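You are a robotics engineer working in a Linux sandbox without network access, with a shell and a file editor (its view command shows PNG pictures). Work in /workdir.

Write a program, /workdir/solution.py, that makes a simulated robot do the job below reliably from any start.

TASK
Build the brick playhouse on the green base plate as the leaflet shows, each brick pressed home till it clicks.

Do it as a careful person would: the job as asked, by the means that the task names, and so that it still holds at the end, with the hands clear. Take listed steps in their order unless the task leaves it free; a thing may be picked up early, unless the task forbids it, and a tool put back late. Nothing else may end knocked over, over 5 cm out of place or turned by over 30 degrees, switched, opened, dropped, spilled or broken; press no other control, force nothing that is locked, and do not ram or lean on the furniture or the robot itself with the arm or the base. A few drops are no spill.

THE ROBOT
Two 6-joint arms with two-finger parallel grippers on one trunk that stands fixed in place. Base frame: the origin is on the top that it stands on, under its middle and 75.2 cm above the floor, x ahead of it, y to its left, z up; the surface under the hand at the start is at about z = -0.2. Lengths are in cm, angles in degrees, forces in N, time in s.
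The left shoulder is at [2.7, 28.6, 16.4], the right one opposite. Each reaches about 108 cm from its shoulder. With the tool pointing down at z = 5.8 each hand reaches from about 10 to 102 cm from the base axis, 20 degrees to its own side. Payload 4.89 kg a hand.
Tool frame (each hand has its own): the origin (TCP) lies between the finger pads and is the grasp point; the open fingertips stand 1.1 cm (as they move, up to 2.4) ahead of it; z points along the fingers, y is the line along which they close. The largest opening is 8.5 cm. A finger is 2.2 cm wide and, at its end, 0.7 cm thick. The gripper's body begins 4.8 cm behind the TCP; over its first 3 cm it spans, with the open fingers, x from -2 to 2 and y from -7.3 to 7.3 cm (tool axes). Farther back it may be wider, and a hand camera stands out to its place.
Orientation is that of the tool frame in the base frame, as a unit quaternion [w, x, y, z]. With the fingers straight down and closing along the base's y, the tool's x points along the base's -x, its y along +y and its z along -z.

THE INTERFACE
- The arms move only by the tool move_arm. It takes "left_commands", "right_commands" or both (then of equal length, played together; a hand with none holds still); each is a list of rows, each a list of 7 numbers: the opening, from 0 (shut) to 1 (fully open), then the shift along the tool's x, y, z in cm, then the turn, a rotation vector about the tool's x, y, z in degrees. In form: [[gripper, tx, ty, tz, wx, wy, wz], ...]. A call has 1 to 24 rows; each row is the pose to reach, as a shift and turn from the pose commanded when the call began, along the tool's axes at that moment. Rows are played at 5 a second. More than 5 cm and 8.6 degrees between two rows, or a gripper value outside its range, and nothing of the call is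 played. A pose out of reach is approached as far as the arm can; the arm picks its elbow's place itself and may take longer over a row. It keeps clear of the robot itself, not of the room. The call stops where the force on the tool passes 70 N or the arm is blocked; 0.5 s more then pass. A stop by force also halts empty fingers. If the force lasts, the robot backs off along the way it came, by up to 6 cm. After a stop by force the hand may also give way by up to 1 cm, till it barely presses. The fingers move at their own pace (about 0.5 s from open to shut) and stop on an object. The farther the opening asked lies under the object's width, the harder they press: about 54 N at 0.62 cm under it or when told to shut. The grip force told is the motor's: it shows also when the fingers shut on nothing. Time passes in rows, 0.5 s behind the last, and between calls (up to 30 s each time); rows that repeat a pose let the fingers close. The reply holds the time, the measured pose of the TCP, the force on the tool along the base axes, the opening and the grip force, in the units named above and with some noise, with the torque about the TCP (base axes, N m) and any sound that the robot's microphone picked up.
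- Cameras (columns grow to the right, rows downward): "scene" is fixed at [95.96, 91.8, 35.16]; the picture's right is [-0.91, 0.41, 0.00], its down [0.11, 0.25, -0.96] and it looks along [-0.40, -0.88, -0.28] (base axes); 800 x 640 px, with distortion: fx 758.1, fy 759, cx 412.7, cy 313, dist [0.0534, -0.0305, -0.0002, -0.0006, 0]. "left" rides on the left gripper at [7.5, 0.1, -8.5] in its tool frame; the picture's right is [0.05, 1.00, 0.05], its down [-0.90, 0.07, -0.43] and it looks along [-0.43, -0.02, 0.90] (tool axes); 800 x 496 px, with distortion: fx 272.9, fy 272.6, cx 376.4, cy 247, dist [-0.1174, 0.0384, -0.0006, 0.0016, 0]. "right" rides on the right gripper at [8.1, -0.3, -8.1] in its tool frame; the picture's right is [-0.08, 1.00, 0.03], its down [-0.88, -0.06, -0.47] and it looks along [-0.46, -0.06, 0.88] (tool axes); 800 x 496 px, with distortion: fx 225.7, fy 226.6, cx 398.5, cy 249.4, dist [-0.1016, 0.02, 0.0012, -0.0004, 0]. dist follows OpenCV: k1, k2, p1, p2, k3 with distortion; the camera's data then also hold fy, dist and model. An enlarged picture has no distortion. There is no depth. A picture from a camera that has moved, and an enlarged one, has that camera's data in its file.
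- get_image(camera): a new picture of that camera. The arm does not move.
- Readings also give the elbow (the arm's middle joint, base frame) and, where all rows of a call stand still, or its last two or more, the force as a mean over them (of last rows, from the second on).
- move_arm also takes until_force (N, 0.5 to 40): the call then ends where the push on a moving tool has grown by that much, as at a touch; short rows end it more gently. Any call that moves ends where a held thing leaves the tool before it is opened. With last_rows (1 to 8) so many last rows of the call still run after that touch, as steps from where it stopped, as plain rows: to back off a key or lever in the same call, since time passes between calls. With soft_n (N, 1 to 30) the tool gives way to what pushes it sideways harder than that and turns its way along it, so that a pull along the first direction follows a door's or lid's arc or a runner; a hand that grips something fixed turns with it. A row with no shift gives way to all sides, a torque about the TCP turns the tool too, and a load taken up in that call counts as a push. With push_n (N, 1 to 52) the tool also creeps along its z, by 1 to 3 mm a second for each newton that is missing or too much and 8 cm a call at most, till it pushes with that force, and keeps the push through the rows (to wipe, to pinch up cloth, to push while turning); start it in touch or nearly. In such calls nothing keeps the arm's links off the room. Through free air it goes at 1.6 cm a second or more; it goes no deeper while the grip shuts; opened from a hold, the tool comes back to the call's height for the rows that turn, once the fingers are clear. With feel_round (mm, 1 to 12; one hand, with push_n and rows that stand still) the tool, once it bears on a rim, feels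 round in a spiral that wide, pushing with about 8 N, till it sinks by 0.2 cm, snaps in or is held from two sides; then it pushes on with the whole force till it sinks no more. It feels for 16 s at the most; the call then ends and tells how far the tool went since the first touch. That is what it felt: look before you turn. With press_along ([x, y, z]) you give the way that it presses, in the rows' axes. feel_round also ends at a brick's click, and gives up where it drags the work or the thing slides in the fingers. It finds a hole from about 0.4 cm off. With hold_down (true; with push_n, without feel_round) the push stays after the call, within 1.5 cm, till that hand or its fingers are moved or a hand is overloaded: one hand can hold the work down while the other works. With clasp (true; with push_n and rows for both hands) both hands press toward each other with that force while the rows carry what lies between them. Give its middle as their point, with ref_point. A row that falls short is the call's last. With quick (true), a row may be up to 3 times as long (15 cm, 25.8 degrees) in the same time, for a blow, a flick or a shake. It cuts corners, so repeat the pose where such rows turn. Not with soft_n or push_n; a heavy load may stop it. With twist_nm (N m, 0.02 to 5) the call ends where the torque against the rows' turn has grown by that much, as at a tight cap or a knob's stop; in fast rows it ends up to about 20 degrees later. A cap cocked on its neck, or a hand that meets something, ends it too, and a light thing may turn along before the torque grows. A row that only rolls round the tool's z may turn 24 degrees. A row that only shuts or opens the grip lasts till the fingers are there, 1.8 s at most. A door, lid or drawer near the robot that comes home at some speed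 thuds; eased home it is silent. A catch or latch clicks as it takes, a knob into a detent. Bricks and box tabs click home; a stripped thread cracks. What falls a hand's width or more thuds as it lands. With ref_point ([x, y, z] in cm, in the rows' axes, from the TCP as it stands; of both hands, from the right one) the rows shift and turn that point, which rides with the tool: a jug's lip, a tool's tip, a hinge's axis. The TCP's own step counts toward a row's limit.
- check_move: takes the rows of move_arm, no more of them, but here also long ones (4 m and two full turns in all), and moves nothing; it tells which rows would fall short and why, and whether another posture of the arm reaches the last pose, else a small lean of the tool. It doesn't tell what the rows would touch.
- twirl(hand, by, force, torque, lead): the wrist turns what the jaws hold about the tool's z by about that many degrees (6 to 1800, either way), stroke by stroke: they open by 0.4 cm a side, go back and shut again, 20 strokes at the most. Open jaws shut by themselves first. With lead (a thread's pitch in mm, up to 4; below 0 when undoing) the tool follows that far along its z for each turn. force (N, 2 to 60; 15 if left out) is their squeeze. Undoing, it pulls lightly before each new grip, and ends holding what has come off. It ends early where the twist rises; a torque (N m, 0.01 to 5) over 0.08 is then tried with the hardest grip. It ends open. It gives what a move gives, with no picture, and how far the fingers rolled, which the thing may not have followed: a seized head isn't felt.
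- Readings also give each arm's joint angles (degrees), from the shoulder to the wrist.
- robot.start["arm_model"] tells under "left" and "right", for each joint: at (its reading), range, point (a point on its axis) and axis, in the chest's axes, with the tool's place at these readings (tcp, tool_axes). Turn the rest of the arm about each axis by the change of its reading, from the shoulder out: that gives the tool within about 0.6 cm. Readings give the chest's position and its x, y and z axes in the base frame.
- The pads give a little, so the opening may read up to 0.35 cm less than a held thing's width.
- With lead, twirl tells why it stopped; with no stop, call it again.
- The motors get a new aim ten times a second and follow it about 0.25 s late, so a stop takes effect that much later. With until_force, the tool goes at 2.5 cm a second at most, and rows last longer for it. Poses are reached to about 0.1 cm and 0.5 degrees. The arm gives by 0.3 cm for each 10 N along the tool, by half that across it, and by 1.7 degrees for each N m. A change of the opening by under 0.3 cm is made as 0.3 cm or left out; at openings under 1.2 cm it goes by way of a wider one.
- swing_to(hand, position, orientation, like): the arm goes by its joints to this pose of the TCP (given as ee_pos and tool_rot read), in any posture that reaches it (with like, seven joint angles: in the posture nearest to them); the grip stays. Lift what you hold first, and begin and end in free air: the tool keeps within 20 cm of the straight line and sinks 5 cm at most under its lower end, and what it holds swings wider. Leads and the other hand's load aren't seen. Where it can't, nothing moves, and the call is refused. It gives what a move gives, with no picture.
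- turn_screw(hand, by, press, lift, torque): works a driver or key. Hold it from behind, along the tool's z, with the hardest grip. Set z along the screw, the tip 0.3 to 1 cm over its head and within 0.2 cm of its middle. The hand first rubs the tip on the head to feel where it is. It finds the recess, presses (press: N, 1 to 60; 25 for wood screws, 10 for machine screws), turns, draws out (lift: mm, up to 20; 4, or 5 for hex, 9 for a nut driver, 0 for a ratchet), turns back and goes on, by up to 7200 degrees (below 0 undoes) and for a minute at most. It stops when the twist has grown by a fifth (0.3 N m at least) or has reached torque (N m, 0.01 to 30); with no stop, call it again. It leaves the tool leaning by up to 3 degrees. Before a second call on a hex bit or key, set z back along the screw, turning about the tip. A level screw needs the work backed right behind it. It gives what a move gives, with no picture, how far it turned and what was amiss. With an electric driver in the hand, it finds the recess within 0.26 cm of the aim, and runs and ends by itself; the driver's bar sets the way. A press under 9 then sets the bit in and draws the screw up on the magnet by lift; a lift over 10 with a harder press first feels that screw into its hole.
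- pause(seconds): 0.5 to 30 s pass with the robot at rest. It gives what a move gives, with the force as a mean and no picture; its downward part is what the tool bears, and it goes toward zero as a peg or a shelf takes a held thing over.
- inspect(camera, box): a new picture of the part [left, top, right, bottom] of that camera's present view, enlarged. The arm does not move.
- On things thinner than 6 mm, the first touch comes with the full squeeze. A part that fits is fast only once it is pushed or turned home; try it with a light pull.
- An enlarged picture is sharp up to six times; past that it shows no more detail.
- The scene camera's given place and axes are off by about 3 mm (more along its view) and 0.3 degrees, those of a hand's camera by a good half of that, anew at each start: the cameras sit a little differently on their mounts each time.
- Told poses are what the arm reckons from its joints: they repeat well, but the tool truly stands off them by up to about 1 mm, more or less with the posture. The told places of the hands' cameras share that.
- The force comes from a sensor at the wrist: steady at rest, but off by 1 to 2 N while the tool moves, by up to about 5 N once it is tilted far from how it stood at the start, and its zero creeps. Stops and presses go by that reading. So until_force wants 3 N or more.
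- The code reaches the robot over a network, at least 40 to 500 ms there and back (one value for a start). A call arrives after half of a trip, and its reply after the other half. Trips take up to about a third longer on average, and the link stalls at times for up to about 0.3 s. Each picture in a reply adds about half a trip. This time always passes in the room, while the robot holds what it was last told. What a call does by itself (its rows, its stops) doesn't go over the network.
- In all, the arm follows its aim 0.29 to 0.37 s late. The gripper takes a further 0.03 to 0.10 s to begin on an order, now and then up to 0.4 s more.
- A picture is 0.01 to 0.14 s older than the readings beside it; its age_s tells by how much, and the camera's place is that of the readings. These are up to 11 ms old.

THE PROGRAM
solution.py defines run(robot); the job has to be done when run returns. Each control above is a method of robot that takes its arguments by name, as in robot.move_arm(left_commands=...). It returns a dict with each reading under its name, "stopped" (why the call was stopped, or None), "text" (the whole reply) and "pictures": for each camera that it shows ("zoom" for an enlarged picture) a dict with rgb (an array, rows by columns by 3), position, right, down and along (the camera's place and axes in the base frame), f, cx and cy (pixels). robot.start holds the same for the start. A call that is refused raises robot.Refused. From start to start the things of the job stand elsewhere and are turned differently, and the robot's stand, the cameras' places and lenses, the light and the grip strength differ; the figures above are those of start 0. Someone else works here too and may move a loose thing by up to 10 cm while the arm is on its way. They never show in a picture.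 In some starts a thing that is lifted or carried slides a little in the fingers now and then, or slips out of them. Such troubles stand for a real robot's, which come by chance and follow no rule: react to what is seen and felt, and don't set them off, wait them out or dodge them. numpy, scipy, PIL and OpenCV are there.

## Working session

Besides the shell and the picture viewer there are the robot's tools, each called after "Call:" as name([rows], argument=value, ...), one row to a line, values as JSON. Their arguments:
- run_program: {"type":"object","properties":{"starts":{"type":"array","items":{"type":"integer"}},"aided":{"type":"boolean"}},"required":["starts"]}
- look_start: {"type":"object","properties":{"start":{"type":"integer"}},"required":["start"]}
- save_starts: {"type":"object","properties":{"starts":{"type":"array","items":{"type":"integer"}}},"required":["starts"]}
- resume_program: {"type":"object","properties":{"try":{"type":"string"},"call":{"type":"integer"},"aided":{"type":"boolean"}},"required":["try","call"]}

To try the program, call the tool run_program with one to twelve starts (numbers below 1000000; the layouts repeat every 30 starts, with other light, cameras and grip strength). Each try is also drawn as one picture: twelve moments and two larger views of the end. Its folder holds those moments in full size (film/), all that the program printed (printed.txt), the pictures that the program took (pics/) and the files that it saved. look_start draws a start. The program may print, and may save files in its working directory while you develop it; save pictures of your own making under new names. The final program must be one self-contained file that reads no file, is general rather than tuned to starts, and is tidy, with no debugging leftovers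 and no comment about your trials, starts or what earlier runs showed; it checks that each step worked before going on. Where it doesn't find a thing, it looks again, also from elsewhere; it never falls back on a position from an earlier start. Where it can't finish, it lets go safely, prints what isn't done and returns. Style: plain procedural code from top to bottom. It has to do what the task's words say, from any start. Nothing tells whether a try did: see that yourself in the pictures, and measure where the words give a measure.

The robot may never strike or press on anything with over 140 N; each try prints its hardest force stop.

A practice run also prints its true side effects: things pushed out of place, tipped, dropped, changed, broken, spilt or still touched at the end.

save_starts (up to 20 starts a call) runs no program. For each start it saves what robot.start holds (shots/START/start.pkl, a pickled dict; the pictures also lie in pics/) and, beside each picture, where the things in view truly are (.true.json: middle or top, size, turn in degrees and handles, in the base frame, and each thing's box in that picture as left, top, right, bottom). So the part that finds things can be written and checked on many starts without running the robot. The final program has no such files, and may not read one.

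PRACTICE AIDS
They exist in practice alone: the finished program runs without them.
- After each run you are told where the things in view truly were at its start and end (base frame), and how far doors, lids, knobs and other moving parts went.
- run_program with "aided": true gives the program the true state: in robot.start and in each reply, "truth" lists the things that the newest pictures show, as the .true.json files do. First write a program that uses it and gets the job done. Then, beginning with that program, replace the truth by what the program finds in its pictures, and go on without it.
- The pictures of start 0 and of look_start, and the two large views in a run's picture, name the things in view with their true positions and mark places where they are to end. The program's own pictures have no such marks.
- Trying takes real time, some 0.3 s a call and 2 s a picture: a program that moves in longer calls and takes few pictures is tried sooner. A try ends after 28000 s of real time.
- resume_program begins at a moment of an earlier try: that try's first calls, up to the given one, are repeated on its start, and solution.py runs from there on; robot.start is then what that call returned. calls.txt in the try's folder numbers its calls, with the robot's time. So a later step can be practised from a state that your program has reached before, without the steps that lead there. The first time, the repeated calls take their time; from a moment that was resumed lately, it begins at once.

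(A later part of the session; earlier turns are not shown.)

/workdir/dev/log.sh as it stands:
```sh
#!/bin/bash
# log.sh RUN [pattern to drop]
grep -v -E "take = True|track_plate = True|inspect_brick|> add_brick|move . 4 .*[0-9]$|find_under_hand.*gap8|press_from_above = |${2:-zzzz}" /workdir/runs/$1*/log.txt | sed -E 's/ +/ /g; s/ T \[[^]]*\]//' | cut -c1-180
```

```bash
cd /workdir && dev/log.sh 015_start8 "choose_pick|find_under" | sed -n '/=== brick 4/,/=== brick 5/p' | head -36;  dev/log.sh 015_start8 | sed -n '/=== brick 12/,$p' | uniq | head -64
```

```text
[116] === brick 4 t 195.7 real 209
[124] seat_error = (35.802, 0.164, 0.171) 
[126] seat_error = (0.003, 2.041, 2.050) 
[126] seat_error = (0.003, 2.041, 2.050) 
[127] move r 5 [45.97 -0.7 6.63]y-178.3t[-0.1 0.2] F [0.6, -0.2, 0.9] gap 3.16 stopped in row 13 
[128] seat_error = (0.050, 0.419, 0.424) 
[128] seat_error = (0.037, 0.380, 0.385) 
[129] move r [45.97 -0.71 6.63]y-178.3t[-0.2 0.3] F [-0.1, 0.5, 7.4] gap 3.16
[130] move r [45.98 -0.71 6.63]y-178.3t[-0.2 0.2] F [-1.4, 0.9, 13.2] gap 3.16
[131] move r [45.98 -0.7 6.63]y-178.3t[-0.2 0.5] F [-1.3, -3.6, 21.8] gap 3.16
[132] move r [45.98 -0.71 6.62]y-178.3t[-0.3 0.5] F [-0.7, -0.8, 27.4] gap 3.16
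[133] move r [46.03 -0.71 6.58]y-178.4t[-0.6 0.8] F [1.6, 1.1, 32.7] gap 3.16
[134] move r [45.85 -0.84 5.76]y-178.3t[-0.6 0.9] F [-0.2, -1.0, 20.9] gap 3.16
[135] press = False 
[139] seat_error = (0.049, 0.041, 0.105) 
[139] > press_from_above (right, window, [-4.8 4. 2.56]y0.0t[0. 0.])
[141] move r 5 [45.79 -0.78 8.34]y-178.3t[ 0.2 -0.1] F [0.5, 0.0, 1.5] gap 0.0 stopped in row 11 
[142] move r [45.79 -0.78 8.33]y-178.3t[ 0.2 -0. ] F [-1.4, -1.1, 8.0] gap 0.0
[143] move r [45.79 -0.78 8.32]y-178.3t[0. 0.1] F [-1.3, 0.4, 14.8] gap 0.0
[144] move r [45.79 -0.79 8.3 ]y-178.3t[0. 0.2] F [-2.9, -0.9, 21.6] gap 0.0
[145] move r [45.72 -0.76 8.3 ]y-178.3t[-0.1 0.3] F [-2.0, -0.8, 26.2] gap 0.0
[146] move r [45.72 -0.77 8.29]y-178.3t[-0.2 0.3] F [-4.4, -0.6, 33.2] gap 0.0
[147] move r [45.62 -0.78 8.26]y-178.3t[-0.4 0.7] F [-4.7, -1.7, 39.1] gap 0.0
[148] move r [45.52 -0.79 8.24]y-178.3t[-0.4 0.7] F [-6.5, -2.8, 46.4] gap 0.0 heard: click
[149] move r [45.77 -0.77 8.34]y-178.3t[-0. -0.1] F [-1.0, -1.5, 3.8] gap 0.0 heard: pop
[149] press = True 
[152] seat_error = (0.048, 0.004, 0.055) 
[152] add_brick = True 
[152] === brick 5 t 255.3 real 275
[315] === brick 12 t 541.3 real 663
[315] choose_pick = pick(right roof slope [ 60.27 -18.38 -0.16]y53.8t[ 0.1 -0.2] q0.98 tips[0. 0.6 0.92]y-90.0t[0. 0.] w4.8 gap5.8 c-0.2) 
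[318] choose_pick = pick(right roof slope [ 60.28 -18.39 -0.08]y53.8t[0. 0.2] q0.97 tips[0. 0.6 0.92]y-90.0t[0. 0.] w4.8 gap5.8 c-0.2) 
[324] seat_error = (19.872, -3.744, -3.727) 
[326] find_under_hand = q0.99 gap4.76[ 0.65 0.03 -3.05]y89.9t[-0.3 -0.3]
[326] seat_error = (0.082, 1.971, 1.986) 
[327] move r 5 [47.56 -2.42 8.89]y-88.1t[-0.3 -0.2] F [0.4, 0.3, 1.5] gap 4.76 stopped in row 13 
[328] find_under_hand = q0.99 gap4.76[ 0.6 0.01 -3.05]y90.0t[-0.4 -0.1]
[328] seat_error = (0.031, 0.378, 0.403) 
[328] seat_error = (0.030, 0.380, 0.405) 
[329] move r [47.53 -2.44 8.89]y-88.1t[-0.4 0.1] F [-0.2, 0.7, 7.7] gap 4.76
[330] move r [47.55 -2.44 8.88]y-87.9t[-0.5 0.2] F [-0.8, 0.0, 14.7] gap 4.76
[331] move r [47.56 -2.43 8.88]y-88.1t[-0.5 0.2] F [-2.2, -0.7, 21.8] gap 4.76
[332] move r [47.54 -2.45 8.86]y-88.1t[0. 0.3] F [-0.8, -0.9, 28.3] gap 4.76
[333] move r [47.61 -2.46 8.66]y-88.1t[0.1 0.7] F [0.9, -0.7, 28.5] gap 4.81
[334] move r [47.61 -2.48 8.55]y-88.1t[0.1 0.7] F [1.2, 0.6, 33.0] gap 4.84
[335] move r [47.61 -2.5 8.05]y-88.1t[0.1 0.7] F [-1.6, 0.8, 29.4] gap 4.87
[336] press = False 
[340] seat_error = (0.044, 0.243, 0.510) 
[340] > press_from_above (right, roof slope, [-7.2 2.4 6.4]y-90.0t[0. 0.])
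[342] move r 5 [47.52 -1.31 10.55]y-88.1t[-0.1 0.1] F [1.0, 0.4, 1.4] gap 0.0 stopped in row 11 
[343] move r [47.54 -1.38 10.52]y-88.1t[0. 0.2] F [1.0, 1.8, 6.2] gap 0.0
[344] move r [47.56 -1.36 10.49]y-88.1t[0.1 0.2] F [-0.1, 1.9, 13.4] gap 0.0
[345] move r [47.56 -1.35 10.48]y-88.1t[0.2 0.1] F [0.3, -0.5, 18.3] gap 0.0
[346] move r [47.55 -1.36 10.48]y-88.1t[0.3 0.3] F [0.1, 0.6, 25.2] gap 0.0
[347] move r [47.55 -1.34 10.47]y-88.1t[0.7 0.2] F [-0.4, 2.3, 31.5] gap 0.0
[348] move r [47.55 -1.31 10.48]y-88.1t[0.8 0.3] F [-1.8, 1.7, 38.3] gap 0.0
[349] move r [47.55 -1.27 10.47]y-88.1t[1.1 0.4] F [-1.3, 3.8, 44.8] gap 0.0
[350] move r [47.54 -1.07 10.4 ]y-88.0t[1.3 0.5] F [0.6, 7.9, 49.1] gap 0.0
[351] move r [47.45 -1.25 10.21]y-88.1t[1. 0.3] F [-3.2, 2.0, 53.9] gap 0.0 heard: click
[352] press = True 
[355] seat_error = (0.055, 0.142, 0.487) 
[355] > press_from_above (right, roof slope, [-7.2 2.4 6.4]y-90.0t[0. 0.])
[357] move r 5 [47.53 -1.59 10.27]y-88.1t[ 0.1 -0.1] F [0.7, -0.2, 1.6] gap 0.0 stopped in row 11 
[358] move r [47.53 -1.59 10.26]y-88.1t[ 0.1 -0.1] F [-1.5, -1.3, 7.9] gap 0.0
[359] move r [47.52 -1.6 10.26]y-88.1t[0.2 0.1] F [-1.4, 0.2, 14.4] gap 0.0
[360] move r [47.52 -1.6 10.25]y-88.2t[ 0.3 -0. ] F [-1.2, -2.2, 21.1] gap 0.0
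[361] move r [47.51 -1.6 10.24]y-88.1t[0.6 0.2] F [-0.8, -1.1, 27.7] gap 0.0
[362] move r [47.51 -1.61 10.24]y-88.1t[0.6 0.6] F [-0.3, 0.3, 33.7] gap 0.0
[363] move r [47.51 -1.62 10.23]y-88.1t[0.6 0.6] F [-2.0, -0.7, 41.1] gap 0.0
[364] move r [47.51 -1.61 10.23]y-88.1t[0.8 0.5] F [-1.6, -3.2, 47.9] gap 0.0
[365] move r [47.51 -1.62 10.23]y-88.1t[1. 0.6] F [-1.2, -1.2, 52.4] gap 0.0
[366] press = False 
[369] seat_error = (0.055, 0.138, 0.484) 
[369] > press_from_above (right, roof slope, [-7.2 2.4 6.4]y-90.0t[0. 0.])
[371] move r 5 [47.6 -1.51 10.26]y-88.1t[-0.2 0. ] F [0.5, -0.4, 1.0] gap 0.0 stopped in row 11 
[372] move r [47.6 -1.51 10.25]y-88.1t[-0.2 0. ] F [-1.0, -0.9, 7.5] gap 0.0
[373] move r [47.6 -1.52 10.24]y-88.1t[0.1 0.2] F [-0.9, 0.2, 14.2] gap 0.0
[374] move r [47.6 -1.52 10.24]y-88.1t[0.1 0.2] F [-2.6, -0.7, 21.3] gap 0.0
[375] move r [47.59 -1.52 10.23]y-88.2t[0.3 0.3] F [-0.5, -0.8, 27.1] gap 0.0
[376] move r [47.59 -1.53 10.23]y-88.2t[0.7 0.5] F [-0.5, 0.9, 33.7] gap 0.0
[377] move r [47.59 -1.53 10.22]y-88.2t[0.7 0.5] F [-2.1, 0.0, 40.4] gap 0.0
[378] move r [47.58 -1.53 10.22]y-88.2t[0.7 0.4] F [-1.4, -2.3, 47.3] gap 0.0
[379] move r [47.58 -1.53 10.21]y-88.2t[1. 0.5] F [-1.1, -0.8, 53.7] gap 0.0
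[380] press = False 
[383] seat_error = (0.051, 0.142, 0.488) 
[383] > find_again (right, roof slope, [47.5 -1.57 14.19])
[385] find_again = None 
[385] choose_pick = pick(right roof slope [ 52.62 -27.4 -0.17]y33.7t[-0.2 0.1] q0.99 tips[0. 0.6 0.92]y-90.0t[0. 0.] w4.8 gap5.8 c-0.2) 
[387] choose_pick = pick(right roof slope [ 52.58 -27.36 -0.08]y33.6t[-0.1 0.1] q1.00 tips[0. 0.6 0.92]y-90.0t[0. 0.] w4.8 gap5.8 c-0.2) 
[393] seat_error = (24.754, -3.673, -3.659) 
[394] move r [47.55 -2.59 10.9 ]y-87.7t[0.1 0.1] F [0.4, -2.4, 9.1] gap 4.76
[395] find_under_hand = q1.00 gap4.76[ 0.58 0.01 -3.13]y90.0t[ 0.2 -0.2]
[395] seat_error = (0.053, 2.304, 2.335) 
```

```bash
cd /workdir && for r in 014_start1 015_start5 015_start7 015_start34; do echo $r; dev/log.sh $r "choose_pick|find_under|find_in" | sed -n '/=== brick 4/,/=== brick 5/p' | uniq | sed -n '/move . 5/,$p' | sed 's/gap 3.1.//' | head -14; done; dev/log.sh 014_start2 "choose_pick|find_in" | sed -n '/^.154/,/=== brick 5/p'
```

```text
014_start1
[132] move r 5 [62.88 -3.94 6.97]y-69.2t[0. 0.2] F [-1.5, -0.3, 4.7] 
[133] seat_error = (0.033, 0.314, 0.320) 
[133] seat_error = (0.017, 0.380, 0.386) 
[134] move r [62.89 -3.94 6.92]y-69.2t[0. 0.2] F [-2.4, -1.4, 9.5] 
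[135] move r [62.9 -3.97 6.65]y-69.2t[0.2 0.1] F [0.1, 0.6, 10.9] 
[136] move r [62.91 -3.97 6.64]y-69.2t[0.1 0.2] F [-1.4, 0.3, 18.1]  heard: click
[137] move r [62.92 -3.96 6.64]y-69.2t[0. 0.2] F [-1.1, -0.4, 6.7] 
[137] press = True 
[138] SEATED ERR (hand axes) [-0.05 0. 0.01]y0.0t[ 0.1 -0.1] [0.041, -0.01, -0.007]
[142] seat_error = (0.011, 0.039, 0.045) 
[142] add_brick = True 
[142] === brick 5 t 230.2 real 241
015_start5
[150] move r 5 [58.85 -6.44 7.13]y-97.9t[0.5 0.5] F [-0.7, 0.1, 5.5] 
[151] seat_error = (0.043, 0.426, 0.429) 
[151] seat_error = (0.046, 0.380, 0.382) 
[152] move r [58.86 -6.42 6.76]y-97.9t[0.5 0.5] F [-1.2, -1.0, 4.5]  heard: click
[153] move r [58.85 -6.43 6.76]y-97.9t[0.5 0.6] F [-1.1, 0.4, 11.6] 
[154] move r [58.86 -6.43 6.75]y-97.9t[0.5 0.8] F [0.2, 2.1, 17.9] 
[155] move r [58.86 -6.42 6.75]y-97.9t[0.5 0.6] F [0.5, -0.1, 22.2] 
[156] move r [58.87 -6.41 6.74]y-97.9t[0.6 0.5] F [-0.4, -0.9, 28.6] 
[157] press = True 
[161] seat_error = (0.030, -0.011, -0.010) 
[161] add_brick = True 
[161] === brick 5 t 257.1 real 297
015_start7
[134] move r 5 [52.9 -1.66 7.08]y21.6t[-0.2 0.2] F [-1.0, -0.8, 5.2] 
[135] seat_error = (0.027, 0.299, 0.305) 
[135] seat_error = (0.030, 0.380, 0.386) 
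[136] move r [52.92 -1.66 6.78]y21.6t[-0.2 0.2] F [-1.1, -1.2, 6.4]  heard: click
[137] move r [52.91 -1.67 6.77]y21.6t[-0.1 -0.1] F [-1.4, -1.2, 12.8] 
[138] move r [52.91 -1.67 6.77]y21.6t[-0.1 -0.1] F [-2.0, -0.7, 18.1] 
[139] move r [52.9 -1.68 6.76]y21.6t[-0.1 -0.3] F [-3.5, -0.4, 26.7] 
[140] move r [52.92 -1.66 6.74]y21.6t[-0.1 0. ] F [-0.6, -0.7, 3.5] 
[140] press = True 
[144] seat_error = (0.030, -0.021, -0.018) 
[144] add_brick = True 
[144] === brick 5 t 275.6 real 305
015_start34
[147] move r 5 [ 65.58 -18.24 7.33]y-76.4t[ 0.3 -0.2] F [0.1, -0.5, 0.9]  stopped in row 12 
[148] seat_error = (0.036, 0.394, 0.397) 
[148] seat_error = (0.036, 0.380, 0.383) 
[149] move r [ 65.62 -18.25 7.17]y-76.4t[ 0.2 -0.3] F [-1.4, -1.1, 4.8] 
[150] move r [ 65.55 -18.29 7.05]y-76.3t[ 0.7 -0.2] F [2.5, 0.1, 6.3] 
[151] move r [ 65.55 -18.26 6.94]y-76.3t[ 0.7 -0.3] F [1.8, 0.8, 11.4]  heard: click
[152] move r [ 65.56 -18.25 6.93]y-76.4t[ 0.5 -0.3] F [0.1, 0.7, 17.6] 
[153] move r [ 65.58 -18.24 6.92]y-76.4t[ 0.3 -0.4] F [-2.6, 0.9, 24.5] 
[154] press = True 
[158] seat_error = (0.040, -0.025, -0.021) 
[158] add_brick = True 
[158] === brick 5 t 257.2 real 286
[154] press = False 
[158] seat_error = (0.010, 0.391, 0.400) 
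[158] > press_from_above (right, window, [-4.8 4. 2.56]y0.0t[0. 0.])
[160] move r 5 [55.84 3.76 8.96]y-54.3t[0.1 0.1] F [-0.2, 0.6, 1.4] gap 0.0 stopped in row 10 
[161] move r [55.78 3.65 8.89]y-54.3t[0.3 0. ] F [-0.2, -0.1, 5.5] gap 0.0
[162] move r [55.76 3.68 8.68]y-54.3t[0.4 0.1] F [0.1, 1.9, 7.7] gap 0.0 heard: click
[163] press = True 
[166] seat_error = (0.009, 0.017, 0.022) 
[166] add_brick = True 
[166] === brick 5 t 292.8 real 294
```

```bash
cd /workdir && dev/log.sh 015_start7 "choose_pick|find_under" | sed -n '/=== brick 12/,$p' | uniq | grep -v -E "F \[[^,]*,[^,]*, (1[0-9]|[6-9]|3[0-9])\.[0-9]\] gap 0.0$" | cut -c1-110 | head -62
```

```text
[318] === brick 12 t 611.6 real 712
[327] seat_error = (12.632, -3.739, -3.713) 
[329] seat_error = (0.066, 1.998, 2.012) 
[330] move r 5 [55.08 -2.78 9.37]y-68.1t[ 0. -0.3] F [-1.1, -0.4, 3.4] gap 4.75
[331] seat_error = (0.080, 0.269, 0.283) 
[331] seat_error = (0.017, 0.380, 0.394) 
[332] move r [55.08 -2.78 9.35]y-68.1t[ 0. -0.4] F [-2.4, -1.2, 8.7] gap 4.75
[333] move r [55.06 -2.77 9.32]y-68.2t[ 0.1 -0.6] F [-1.3, -1.9, 14.7] gap 4.75
[334] move r [55.08 -2.78 9.29]y-68.2t[ 0.3 -0.6] F [-4.5, -1.2, 21.7] gap 4.75
[335] move r [55.07 -2.77 9.08]y-68.2t[ 0.4 -0.7] F [-2.4, 0.9, 22.6] gap 4.75
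[336] move r [55.07 -2.77 9.06]y-68.2t[ 0.6 -0.7] F [-0.1, -0.6, 29.2] gap 4.75
[337] move r [55.07 -2.77 9.04]y-68.2t[ 0.5 -0.6] F [-0.5, -0.9, 33.0] gap 4.75
[338] move r [55.08 -2.78 8.98]y-68.2t[ 0.8 -0.4] F [-2.5, -2.1, 40.3] gap 4.75 heard: click
[339] press = True 
[343] seat_error = (0.050, -0.054, -0.030) 
[343] add_brick = True 
[343] === brick 13 t 657.8 real 769
[351] seat_error = (26.367, -3.666, -3.635) 
[353] seat_error = (0.254, 3.312, 3.349) 
[354] move r 5 [53.71 0.66 9.52]y-67.8t[ 0.1 -0.9] F [-1.3, -0.9, 3.5] gap 4.75
[355] seat_error = (0.030, 0.323, 0.358) 
[355] seat_error = (0.028, 0.380, 0.415) 
[356] move r [53.72 0.66 9.49]y-67.8t[ 0.1 -0.8] F [-2.7, -1.9, 9.2] gap 4.75
[357] move r [53.71 0.65 9.47]y-67.8t[ 0.3 -0.6] F [-1.6, -0.6, 15.0] gap 4.75
[358] move r [53.71 0.64 9.47]y-67.8t[ 0.3 -0.5] F [-3.2, -2.0, 21.8] gap 4.75
[359] move r [53.7 0.61 9.37]y-68.0t[ 0.5 -0.6] F [0.0, -3.0, 24.2] gap 4.75
[360] move r [53.71 0.61 9.19]y-68.0t[ 0.5 -0.6] F [-2.6, -0.6, 28.1] gap 4.75
[361] move r [53.71 0.62 9.18]y-68.0t[ 0.6 -0.7] F [0.0, -1.6, 33.8] gap 4.75
[362] move r [53.71 0.62 9.14]y-68.0t[ 0.7 -0.8] F [-4.1, -0.5, 40.1] gap 4.75
[363] move r [53.71 0.66 8.92]y-68.0t[ 0.9 -0.8] F [-0.5, -0.9, 40.8] gap 4.75
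[364] press = False 
[368] seat_error = (0.019, 0.002, 0.145) 
[368] > press_from_above (right, roof slope, [-2.4 2.4 6.4]y90.0t[0. 0.])
[370] move r 5 [54.07 -0.2 10.83]y-68.1t[-0.3 -0. ] F [-1.3, -0.5, 1.1] gap 0.0 stopped in row 11 
[374] move r [54.05 -0.22 10.81]y-68.0t[0.3 0.1] F [-4.4, -1.8, 26.8] gap 0.0
[377] move r [54.03 -0.23 10.8 ]y-68.0t[0.8 0.3] F [-5.3, -1.5, 45.5] gap 0.0
[378] move r [54.02 -0.23 10.79]y-68.0t[1. 0.1] F [-2.6, -2.3, 51.5] gap 0.0
[379] press = False 
[382] seat_error = (0.018, -0.019, 0.109) 
[382] > press_from_above (right, roof slope, [-2.4 2.4 6.4]y90.0t[0. 0.])
[384] move r 5 [54.07 -0.23 10.85]y-68.0t[0.2 0.1] F [-0.4, -0.7, 0.9] gap 0.0 stopped in row 11 
[388] move r [54.07 -0.24 10.83]y-68.0t[0.6 0.3] F [-3.0, -1.0, 25.4] gap 0.0
[391] move r [54.05 -0.24 10.82]y-68.0t[1.2 0.3] F [-1.4, -1.7, 43.7] gap 0.0
[392] move r [54.05 -0.24 10.81]y-68.0t[1.3 0.2] F [-3.1, -2.6, 50.3] gap 0.0
[393] move r [54.04 -0.25 10.81]y-68.0t[1.5 0.2] F [-2.2, -1.2, 56.2] gap 0.0
[394] press = False 
[397] seat_error = (0.020, -0.024, 0.107) 
[397] > press_from_above (right, roof slope, [-2.4 2.4 6.4]y90.0t[0. 0.])
[399] move r 5 [54.1 -0.18 10.84]y-68.0t[-0.2 0. ] F [-0.4, -0.2, 0.9] gap 0.0 stopped in row 11 
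[403] move r [54.05 -0.23 10.83]y-68.0t[0.4 0.2] F [-2.0, -0.1, 25.8] gap 0.0
[406] move r [54.03 -0.23 10.82]y-68.0t[ 0.9 -0.1] F [-3.2, -3.2, 45.2] gap 0.0
[407] move r [54.03 -0.23 10.81]y-68.0t[1.1 0. ] F [-2.2, -1.9, 51.0] gap 0.0
[408] press = False 
[411] seat_error = (0.016, -0.023, 0.099) 
[411] add_brick = True 
[411] === brick 14 t 773.0 real 958
[419] seat_error = (28.068, -3.731, -3.711) 
[422] seat_error = (0.173, 3.421, 3.456) 
[423] move r 5 [59.94 0.37 10.89]y21.8t[0.8 0.1] F [-1.3, -0.4, 2.4] gap 0.92
[424] seat_error = (0.016, 0.352, 0.371) 
[424] seat_error = (0.007, 0.380, 0.399) 
[428] seat_error = (0.015, 0.344, 0.358) 
```

```bash
cd /workdir && wc -l src/* && ls dev runs | head -100
```

```text
  190 src/a_head.py
  230 src/b_vision.py
  174 src/c_motion.py
  210 src/d_find.py
   95 src/e_task.py
  247 src/f_set.py
   43 src/h_job.py
 1189 total
dev:
build.py
common.py
debug_tail.py
ed.py
leafA.png
leafB.png
leafall.py
lib0.py
log.sh
m1.png
m2.png
montage.py
rect_leaf.py
replay.py
sum.py
t1.py
t2.py
t3.py
t4.py
t5.py
t6.py
t7.py
vis.py
x1.py

runs:
003_start0
004_start0
005_start0
006_start0
007_start25
007_start3
007_start6
008_start0
009_start0
010_start1
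011_start1
012_start1
013_start1
014_start1
014_start2
014_start4
015_start34
015_start5
015_start7
015_start8
```

```bash
cd /workdir && cat src/a_head.py src/b_vision.py
```

```text
"""Builds the brick playhouse of the leaflet on the green base plate.

Lengths are in cm and angles in degrees. A pose is a 4 x 4 matrix. A brick's own frame lies in
the middle of its underside, with x along its rows of studs and z up.
"""
import cv2
import numpy as np
from scipy.ndimage import gaussian_filter1d
from scipy.optimize import least_squares
from scipy.sparse.csgraph import connected_components
from scipy.spatial.transform import Rotation

PITCH, LAYER, PLATE_HEIGHT, EAVE_HEIGHT = 1.6, 1.92, 0.64, 0.71
STUD_HEIGHT, STUD_RADIUS, HOLE_RADIUS = 0.44, 0.465, 0.305
ON_STUDS = 0.38  # how high over its seat a brick rests before it is pressed

# Each kind: its colour, studs along x and y, and its height without the studs.
KINDS = {
    "base plate": ("green", 12, 8, PLATE_HEIGHT),
    "brown 2x4": ("brown", 4, 2, LAYER),
    "window": ("grey", 2, 1, 2 * LAYER),
    "yellow 2x2": ("yellow", 2, 2, LAYER),
    "yellow 2x4": ("yellow", 4, 2, LAYER),
    "yellow 2x6": ("yellow", 6, 2, LAYER),
    "roof slope": ("red", 3, 3, LAYER),
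    "grey 2x2": ("grey", 2, 2, LAYER),
    "blue 2x2": ("blue", 2, 2, LAYER),
    "light blue 2x6": ("blue", 6, 2, LAYER),
}

# The leaflet: step, kind, the brick's middle in studs from the plate's corner, layer and turn.
LEAFLET = [
    (2, "brown 2x4", 3, 6, 0, 0),
    (2, "brown 2x4", 1, 3, 0, 90),
    (2, "brown 2x4", 5, 3, 0, 90),
    (3, "window", 3, 6.5, 1, 0),
    (4, "yellow 2x4", 1, 5, 1, 90),
    (4, "yellow 2x4", 5, 5, 1, 90),
    (4, "yellow 2x2", 1, 2, 1, 0),
    (4, "yellow 2x2", 5, 2, 1, 0),
    (5, "yellow 2x4", 1, 5, 2, 90),
    (5, "yellow 2x4", 5, 5, 2, 90),
    (6, "yellow 2x6", 3, 2, 2, 0),
    (7, "roof slope", 1.5, 5.5, 3, -90),
    (7, "roof slope", 4.5, 5.5, 3, 90),
    (8, "roof slope", 1.5, 2.5, 3, -90),
    (8, "roof slope", 4.5, 2.5, 3, 90),
    (8, "grey 2x2", 3, 6, 4, 0),
    (9, "blue 2x2", 11, 2, 0, 0),
    (9, "blue 2x2", 11, 6, 0, 0),
    (10, "light blue 2x6", 11, 4, 1, 90),
]


# ---------------------------------------------------------------- geometry

def shift(x=0.0, y=0.0, z=0.0):
    pose = np.eye(4)
    pose[:3, 3] = x, y, z
    return pose


def turn(x=0.0, y=0.0, z=0.0):
    pose = np.eye(4)
    pose[:3, :3] = Rotation.from_rotvec([x, y, z], degrees=True).as_matrix()
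    return pose


def inverse(pose):
    return np.linalg.inv(pose)


def carry(pose, points):
    """The points of a frame, seen from outside it."""
    return np.asarray(points, float) @ pose[:3, :3].T + pose[:3, 3]


def turn_of(pose):
    return Rotation.from_matrix(pose[:3, :3]).as_rotvec(degrees=True)


def yaw_of(pose):
    return np.degrees(np.arctan2(pose[1, 0] - pose[0, 1], pose[0, 0] + pose[1, 1]))


def tilt_of(pose):
    return np.degrees(np.arccos(np.clip(pose[2, 2], -1, 1)))


def wrap(angle):
    return (angle + 180) % 360 - 180


def length(vectors):
    return np.linalg.norm(vectors, axis=-1)


def unit(vectors):
    return vectors / (length(vectors)[..., None] + 1e-9)


def mesh(xs, ys, zs):
    return np.stack(np.meshgrid(xs, ys, zs, indexing="ij"), -1).reshape(-1, 3).astype(float)


def size_of(kind):
    _, along, across, height = KINDS[kind]
    return np.array([along * PITCH - 0.04, across * PITCH - 0.04, height])


def corners_of(kind, margin=0.0):
    x, y, z = size_of(kind) * [0.5, 0.5, 1] + [margin, margin, STUD_HEIGHT]
    return mesh([-x, x], [-y, y], [0, z])


def stud_grid(along, across, z):
    return mesh((np.arange(along) - (along - 1) / 2) * PITCH,
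                (np.arange(across) - (across - 1) / 2) * PITCH, [z])


def studs_of(kind):
    """The middles of the studs' tops. A roof slope has one row, at its high side."""
    _, along, across, height = KINDS[kind]
    studs = stud_grid(along, across, height + STUD_HEIGHT)
    return studs[studs[:, 1] > 1] if kind == "roof slope" else studs


def rims(studs):
    """Samples of the rims of the studs' holes: point, tangent, two face normals, outward way."""
    angles = np.arange(16) * np.pi / 8
    out = np.tile(np.c_[np.cos(angles), np.sin(angles), 0 * angles], (len(studs), 1))
    up = 0 * out + [0, 0, 1]
    points = np.repeat(studs, 16, 0) + HOLE_RADIUS * out
    return np.stack([points, np.cross(up, out), up, up, out], 1)


def outline(kind):
    """Samples of a brick's straight edges, like those of rims but with no outward way."""
    x, y, z = size_of(kind) * [0.5, 0.5, 1]
    top = [(y - PITCH, z), (-y, EAVE_HEIGHT)] if kind == "roof slope" else [(-y, z)]
    section = np.array([(0, *corner) for corner in [(-y, 0), (y, 0), (y, z)] + top])
    following = np.roll(section, -1, 0)
    end = np.array([1.0, 0, 0])
    normals = unit(np.cross(following - section, end))
    edges = []
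    for k, (a, b) in enumerate(zip(section, following)):
        if normals[k - 1] @ normals[k] < 0.8:
            edges.append((a - x * end, a + x * end, normals[k - 1], normals[k]))
        edges += [(a + x * way, b + x * way, normals[k], way) for way in (end, -end)]
    return np.array([(a + unit(b - a) * s, unit(b - a), first, second, 0 * a)
                     for a, b, first, second in edges
                     for s in np.arange(0.2, length(b - a) - 0.15, 0.2)])


def edges_of(kind):
    return np.concatenate([rims(studs_of(kind)), outline(kind)])


def gaps_to(points, kind, pose):
    """How far each point is outside a brick and its studs (below 0: inside)."""
    local = carry(inverse(pose), points)
    x, y, z = size_of(kind) * [0.5, 0.5, 1]
    top = np.interp(local[..., 1], [-y, y - PITCH], [EAVE_HEIGHT, z]) if kind == "roof slope" else z
    body = np.maximum.reduce([abs(local[..., 0]) - x, abs(local[..., 1]) - y,
                              local[..., 2] - top, -local[..., 2]])
    beside = length(local[..., None, :2] - studs_of(kind)[:, :2]).min(-1) - STUD_RADIUS
    return np.minimum(body, np.maximum(beside, abs(local[..., 2] - z) - STUD_HEIGHT))


def top_of(kind, pose):
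    return carry(pose, corners_of(kind))[:, 2].max()


def foot_of(kind, pose):
    return carry(pose, corners_of(kind))[:, 2].min()


def overlap(kind, pose, other_kind, other_pose):
    x, y, _ = size_of(kind) / 2 - 0.5
    inside = mesh(np.linspace(-x, x, 7), np.linspace(-y, y, 3), [0.6])
    return gaps_to(carry(pose, inside), other_kind, other_pose).min() < 0


def hidden_by(points, eye, kind, pose):
    """Whether a brick lies between each point and the eye."""
    start, end = carry(inverse(pose), points), carry(inverse(pose), eye)
    box = size_of(kind) * [[-0.5, -0.5, 0], [0.5, 0.5, 1]]
    crossings = (box[:, None] - start) / (end - start + 1e-9)
    return crossings.max(0).min(1) > np.maximum(crossings.min(0).max(1), 0.005)


# ---------------------------------------------------------------- pictures

def camera_pose(picture):
    pose = shift(*picture["position"])
    axes = np.array([picture["right"], picture["down"], picture["along"]], float).T
    pose[:3, :3] = Rotation.from_matrix(axes).as_matrix()
    return pose


def make_view(picture, pose):
    return {"pose": pose, "rgb": picture["rgb"], "dist": picture.get("dist"),
            "light": (picture["rgb"].astype(np.float32) / 255) ** 2.2 + 0.015,
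            "grey": np.log(picture["rgb"].astype(np.float32).sum(2) + 30),
            "focal": np.array([picture["f"], picture.get("fy", picture["f"])]),
            "centre": np.array([picture["cx"], picture["cy"]])}


def project(view, points):
    local = carry(inverse(view["pose"]), points)
    flat = local[..., :2] / np.maximum(local[..., 2:], 0.5)
    if view["dist"] is not None:
        square = np.minimum((flat ** 2).sum(-1, keepdims=True), 2.5)
        flat = flat * (1 + square * (view["dist"][0] + square * view["dist"][1]))
    return flat * view["focal"] + view["centre"]


def in_view(view, points, border=4):
    pixels = project(view, points)
    limit = np.array(view["rgb"].shape[1::-1]) - 1 - border
    return ((pixels >= border) & (pixels <= limit)).all(-1)


def sample(view, layer, points):
    """The picture's values at a table (rows by columns) of points."""
    return cv2.remap(view[layer], project(view, points).astype(np.float32), None,
                     cv2.INTER_LINEAR, borderMode=cv2.BORDER_REPLICATE)


def level_points(view, height, step):
    """A table of points that covers what the view shows of a level plane."""
    rows, columns = view["rgb"].shape[:2]
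    eye = view["pose"][:3, 3]
    rays = (mesh([0, columns], [0, rows], [1]) - [*view["centre"], 0]) / [*view["focal"], 1]
    rays = rays @ view["pose"][:3, :3].T
    spread = np.clip(rays * (height - eye[2]) / np.minimum(rays[:, 2:], -0.2), -30, 30)
    low, high = eye + spread.min(0), eye + spread.max(0) + step
    xs, ys = np.arange(low[0], high[0], step), np.arange(low[1], high[1], step)
    return np.stack(np.broadcast_arrays(xs[None], ys[:, None], height), -1)


def find_studs(view, height):
    """The dark round holes of studs, as points on the level plane at this height."""
    step = 0.05
    points = level_points(view, height, step)
    flat = cv2.GaussianBlur(sample(view, "grey", points), (0, 0), 0.7)
    slope_y, slope_x = np.gradient(flat)
    strength, direction = np.hypot(slope_x, slope_y), np.arctan2(slope_y, slope_x)
    strength = strength / (strength + 0.004)
    xs, ys = np.meshgrid(*[np.arange(-9, 10, dtype=np.float32)] * 2)
    ring = np.exp(-0.5 * ((np.hypot(xs, ys) - HOLE_RADIUS / step) / 0.6) ** 2)
    ring, outward = ring / ring.sum(), np.arctan2(ys, xs)
    score = sum(weight * cv2.filter2D(strength * wave(n * direction), -1, ring * wave(n * outward))
                for n, weight in ((1, 0.4), (2, 0.4), (3, 0.2)) for wave in (np.cos, np.sin))
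    studs = points[(score == cv2.dilate(score, np.ones((33, 33)))) & (score > 0.6)]
    return studs[in_view(view, studs)]


def stud_colours(view, studs):
    angles = np.arange(12) * np.pi / 6
    ring = 0.38 * np.c_[np.cos(angles), np.sin(angles), 0 * angles]
    return np.median(sample(view, "rgb", studs[:, None] + ring), 1) + 1.0


def colour_name(rgb):
    red, green, blue = rgb
    if max(rgb) - min(rgb) < 0.25 * max(rgb):
        return "grey"
    if blue >= max(red, green):
        return "blue"
    if green > 1.25 * red:
        return "green"
    hue = (green - blue) / max(red - blue, 1)
    return "red" if hue < 0.27 else "brown" if hue < 0.66 else "yellow"


# ---------------------------------------------------------------- fitting shapes to pictures

def visible_edges(edges, view, pose):
    """The edge samples that face the camera: point, tangent, way across, and whether on a rim."""
    points = carry(pose, edges[:, 0])
    tangent, first, second, out = (edges[:, k] @ pose[:3, :3].T for k in range(1, 5))
    sight = unit(view["pose"][:3, 3] - points)
    is_rim = length(out) > 0.5
    across = np.where(is_rim[:, None], out, unit(np.cross(tangent, sight)))
    seen = np.maximum((first * sight).sum(1), (second * sight).sum(1)) > 0.15
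    seen &= in_view(view, points)
    return points[seen], tangent[seen], across[seen], is_rim[seen]


def contrast(edges, view, pose):
    """A quick measure, up to 1, of how well a shape at this pose meets the picture's edges."""
    points, _, across, is_rim = visible_edges(edges, view, pose)
    if not len(points):
        return 0.0
    pairs = points[:, None] + across[:, None] * [[-0.08], [0.08]]
    brighter = np.diff(sample(view, "grey", pairs), axis=1)[:, 0]
    other = length(np.diff(np.log(sample(view, "light", pairs)), axis=1)[:, 0])
    return np.where(is_rim, np.tanh(brighter / 0.1), np.tanh(other / 0.9)).mean()


def match_edges(edges, view, pose, span):
    """For each sample, the nearest strong edge of the picture as one equation for the pose."""
    points, tangent, across, is_rim = visible_edges(edges, view, pose)
    if not len(points):
        return np.zeros((0, 7)), np.zeros(0), is_rim, is_rim
    step = max(span / 10, 0.01)
    offsets = np.arange(-round(span / step) - 3, round(span / step) + 4) * step
    light = sample(view, "light", points[:, None] + across[:, None] * offsets[:, None])
    rise = gaussian_filter1d(light, 1.5, axis=1, order=1) / step
    brighter = rise.sum(2) / light.sum(2).mean(1, keepdims=True)
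    other = length(rise / light.mean(1, keepdims=True)) / 2
    strength = np.where(is_rim[:, None], brighter, other)
    before, here, after = strength[:, 2:-4], strength[:, 3:-3], strength[:, 4:-2]
    peaks = (here > before) & (here >= after) & (here > 1)
    best = (peaks * np.sqrt(abs(here)) * np.exp(-(offsets[3:-3] / span) ** 2)).argmax(1)
    before, here, after, found = (a[np.arange(len(best)), best] for a in (before, here, after, peaks))
    fine = np.clip((before - after) / np.minimum(before - 2 * here + after, -1e-9) / 2, -0.5, 0.5)
    observed = points + across * (offsets[best + 3] + fine * step)[:, None]
    normal = unit(np.cross(tangent, observed - view["pose"][:3, 3]))
    widening = is_rim * (normal * across).sum(1)
    slopes = np.c_[normal, np.cross(points - pose[:3, 3], normal), widening]
    return slopes, (normal * (observed - points)).sum(1), found, is_rim


def fit(edges, view, pose, spans=(0.2, 0.14, 0.1, 0.07, 0.05)):
    """Draws a shape onto the picture's edges.

    Returns its pose and, for the samples on rims and on straight edges, whether they are met.
    """
    for span in spans:
        slopes, misses, found, is_rim = match_edges(edges, view, pose, span)
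        change = np.zeros(7)
        for width in span * np.array([1, 0.7, 0.5, 0.4, 0.3, 0.3]):
            weights = found * np.where(is_rim, 1, 0.7)
            weights = weights / (1 + ((slopes @ change - misses) / width) ** 2) ** 2
            stiffness = slopes.T @ (slopes * weights[:, None]) + np.diag([0.01] * 3 + [0.1] * 3 + [5])
            change = np.linalg.solve(stiffness, slopes.T @ (weights * misses))
        spot = pose[:3, 3]
        pose = shift(*(spot + change[:3])) @ turn(*np.degrees(change[3:6])) @ shift(*-spot) @ pose
    met = found & (abs(slopes @ change - misses) < 0.035)
    return pose, met[is_rim], met[~is_rim]


def share(met):
    return met.sum() / max(len(met), 1)


def fit_brick(kind, view, guesses, tries=3, edges=None):
    """The best fit of a brick that grows from the most promising guesses at its pose."""
    edges = edges_of(kind) if edges is None else edges
    guesses = sorted(guesses, key=lambda guess: -contrast(edges, view, guess))
    fits = [fit(edges, view, guess) for guess in guesses[:tries]]
    pose, on_rims, on_lines = max(fits, key=lambda f: share(f[1]) + share(f[2]))
    return {"kind": kind, "pose": pose, "quality": (share(on_rims) + share(on_lines)) / 2}


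def likeness(own, seen):
    """Step and origin (complex numbers) for which seen = step * own + origin fits best."""
    return np.linalg.lstsq(np.c_[own, np.ones(len(own))], seen, rcond=None)[0]


def lattice(studs):
    """Numbers studs by column and row. Returns those that keep to one grid, and their numbers."""
    spots = studs[:, 0] + 1j * studs[:, 1]
    steps = (spots[:, None] - spots).ravel()
    steps = steps[abs(abs(steps) - PITCH) < 0.36]
    step = np.median(abs(steps)) * np.exp(1j * np.angle((steps ** 4).sum()) / 4)
    origin = spots[np.argmin(abs(spots - spots.mean()))]
    for reach in (2.5, 5, 20):
        exact = (spots - origin) / step
        numbers = np.round(exact)
        kept = (abs(exact - numbers) < 0.3) & (abs(exact) < reach)
        if len(set(numbers[kept])) > 1:
            step, origin = likeness(numbers[kept], spots[kept])
    numbers = numbers[kept]
    if np.ptp(numbers.imag) > np.ptp(numbers.real):
        numbers = numbers * 1j
    return studs[kept], numbers - numbers.real.min() - 1j * numbers.imag.min()


def pose_from_studs(view, seen, own, lean=(0, 0)):
    """The pose, with this lean, that brings a brick's own studs onto the sight lines to the seen ones."""
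    frame = shift(*view["pose"][:3, 3]) @ turn(*lean)
    rays = carry(inverse(frame), seen)
    step, origin = likeness(own[:, 0] + 1j * own[:, 1], (rays[:, 0] + 1j * rays[:, 1]) / -rays[:, 2])
    spot = np.array([origin.real, origin.imag, -1]) / abs(step) - [0, 0, own[0, 2]]
    return frame @ shift(*spot) @ turn(z=np.degrees(np.angle(step)))


def stud_groups(view, height):
    """The sets of like-coloured studs that stand one pitch apart."""
    studs = find_studs(view, height)
    if len(studs) < 2:
        return []
    colours = stud_colours(view, studs)
    tints = unit(colours)
    joined = abs(length(studs[:, None] - studs) - PITCH) < 0.33
    count, labels = connected_components(joined & (length(tints[:, None] - tints) < 0.3))
    return [(colour_name(np.median(colours[labels == k], 0)), *lattice(studs[labels == k]))
            for k in range(count) if (labels == k).sum() > 1]


def recognise(view, colour, studs, numbers):
    """The brick that a set of studs belongs to, or None."""
    for kind in KINDS:
        own = studs_of(kind)
        extent = np.round(np.ptp(own[:, :2], axis=0) / PITCH)
        if (KINDS[kind][0] == colour != "green" and len(studs) >= 0.7 * len(own)
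                and (extent == [numbers.real.max(), numbers.imag.max()]).all()):
            steps = PITCH * np.c_[numbers.real, numbers.imag, 0 * numbers.real]
            leans = mesh(np.arange(-30, 31, 6), np.arange(-30, 31, 6), [0])
            fits = [fit_brick(kind, view, [pose_from_studs(view, studs, matched, lean)
                                           for lean in leans[length(leans) < 33]])
                    for matched in (own.min(0) + steps, own.max(0) - steps)]
            brick = max(fits, key=lambda candidate: candidate["quality"])
            whole = in_view(view, carry(brick["pose"], corners_of(kind, 1.0)[1::2])).all()
            return brick if whole and brick["quality"] > 0.6 else None
    return None
```

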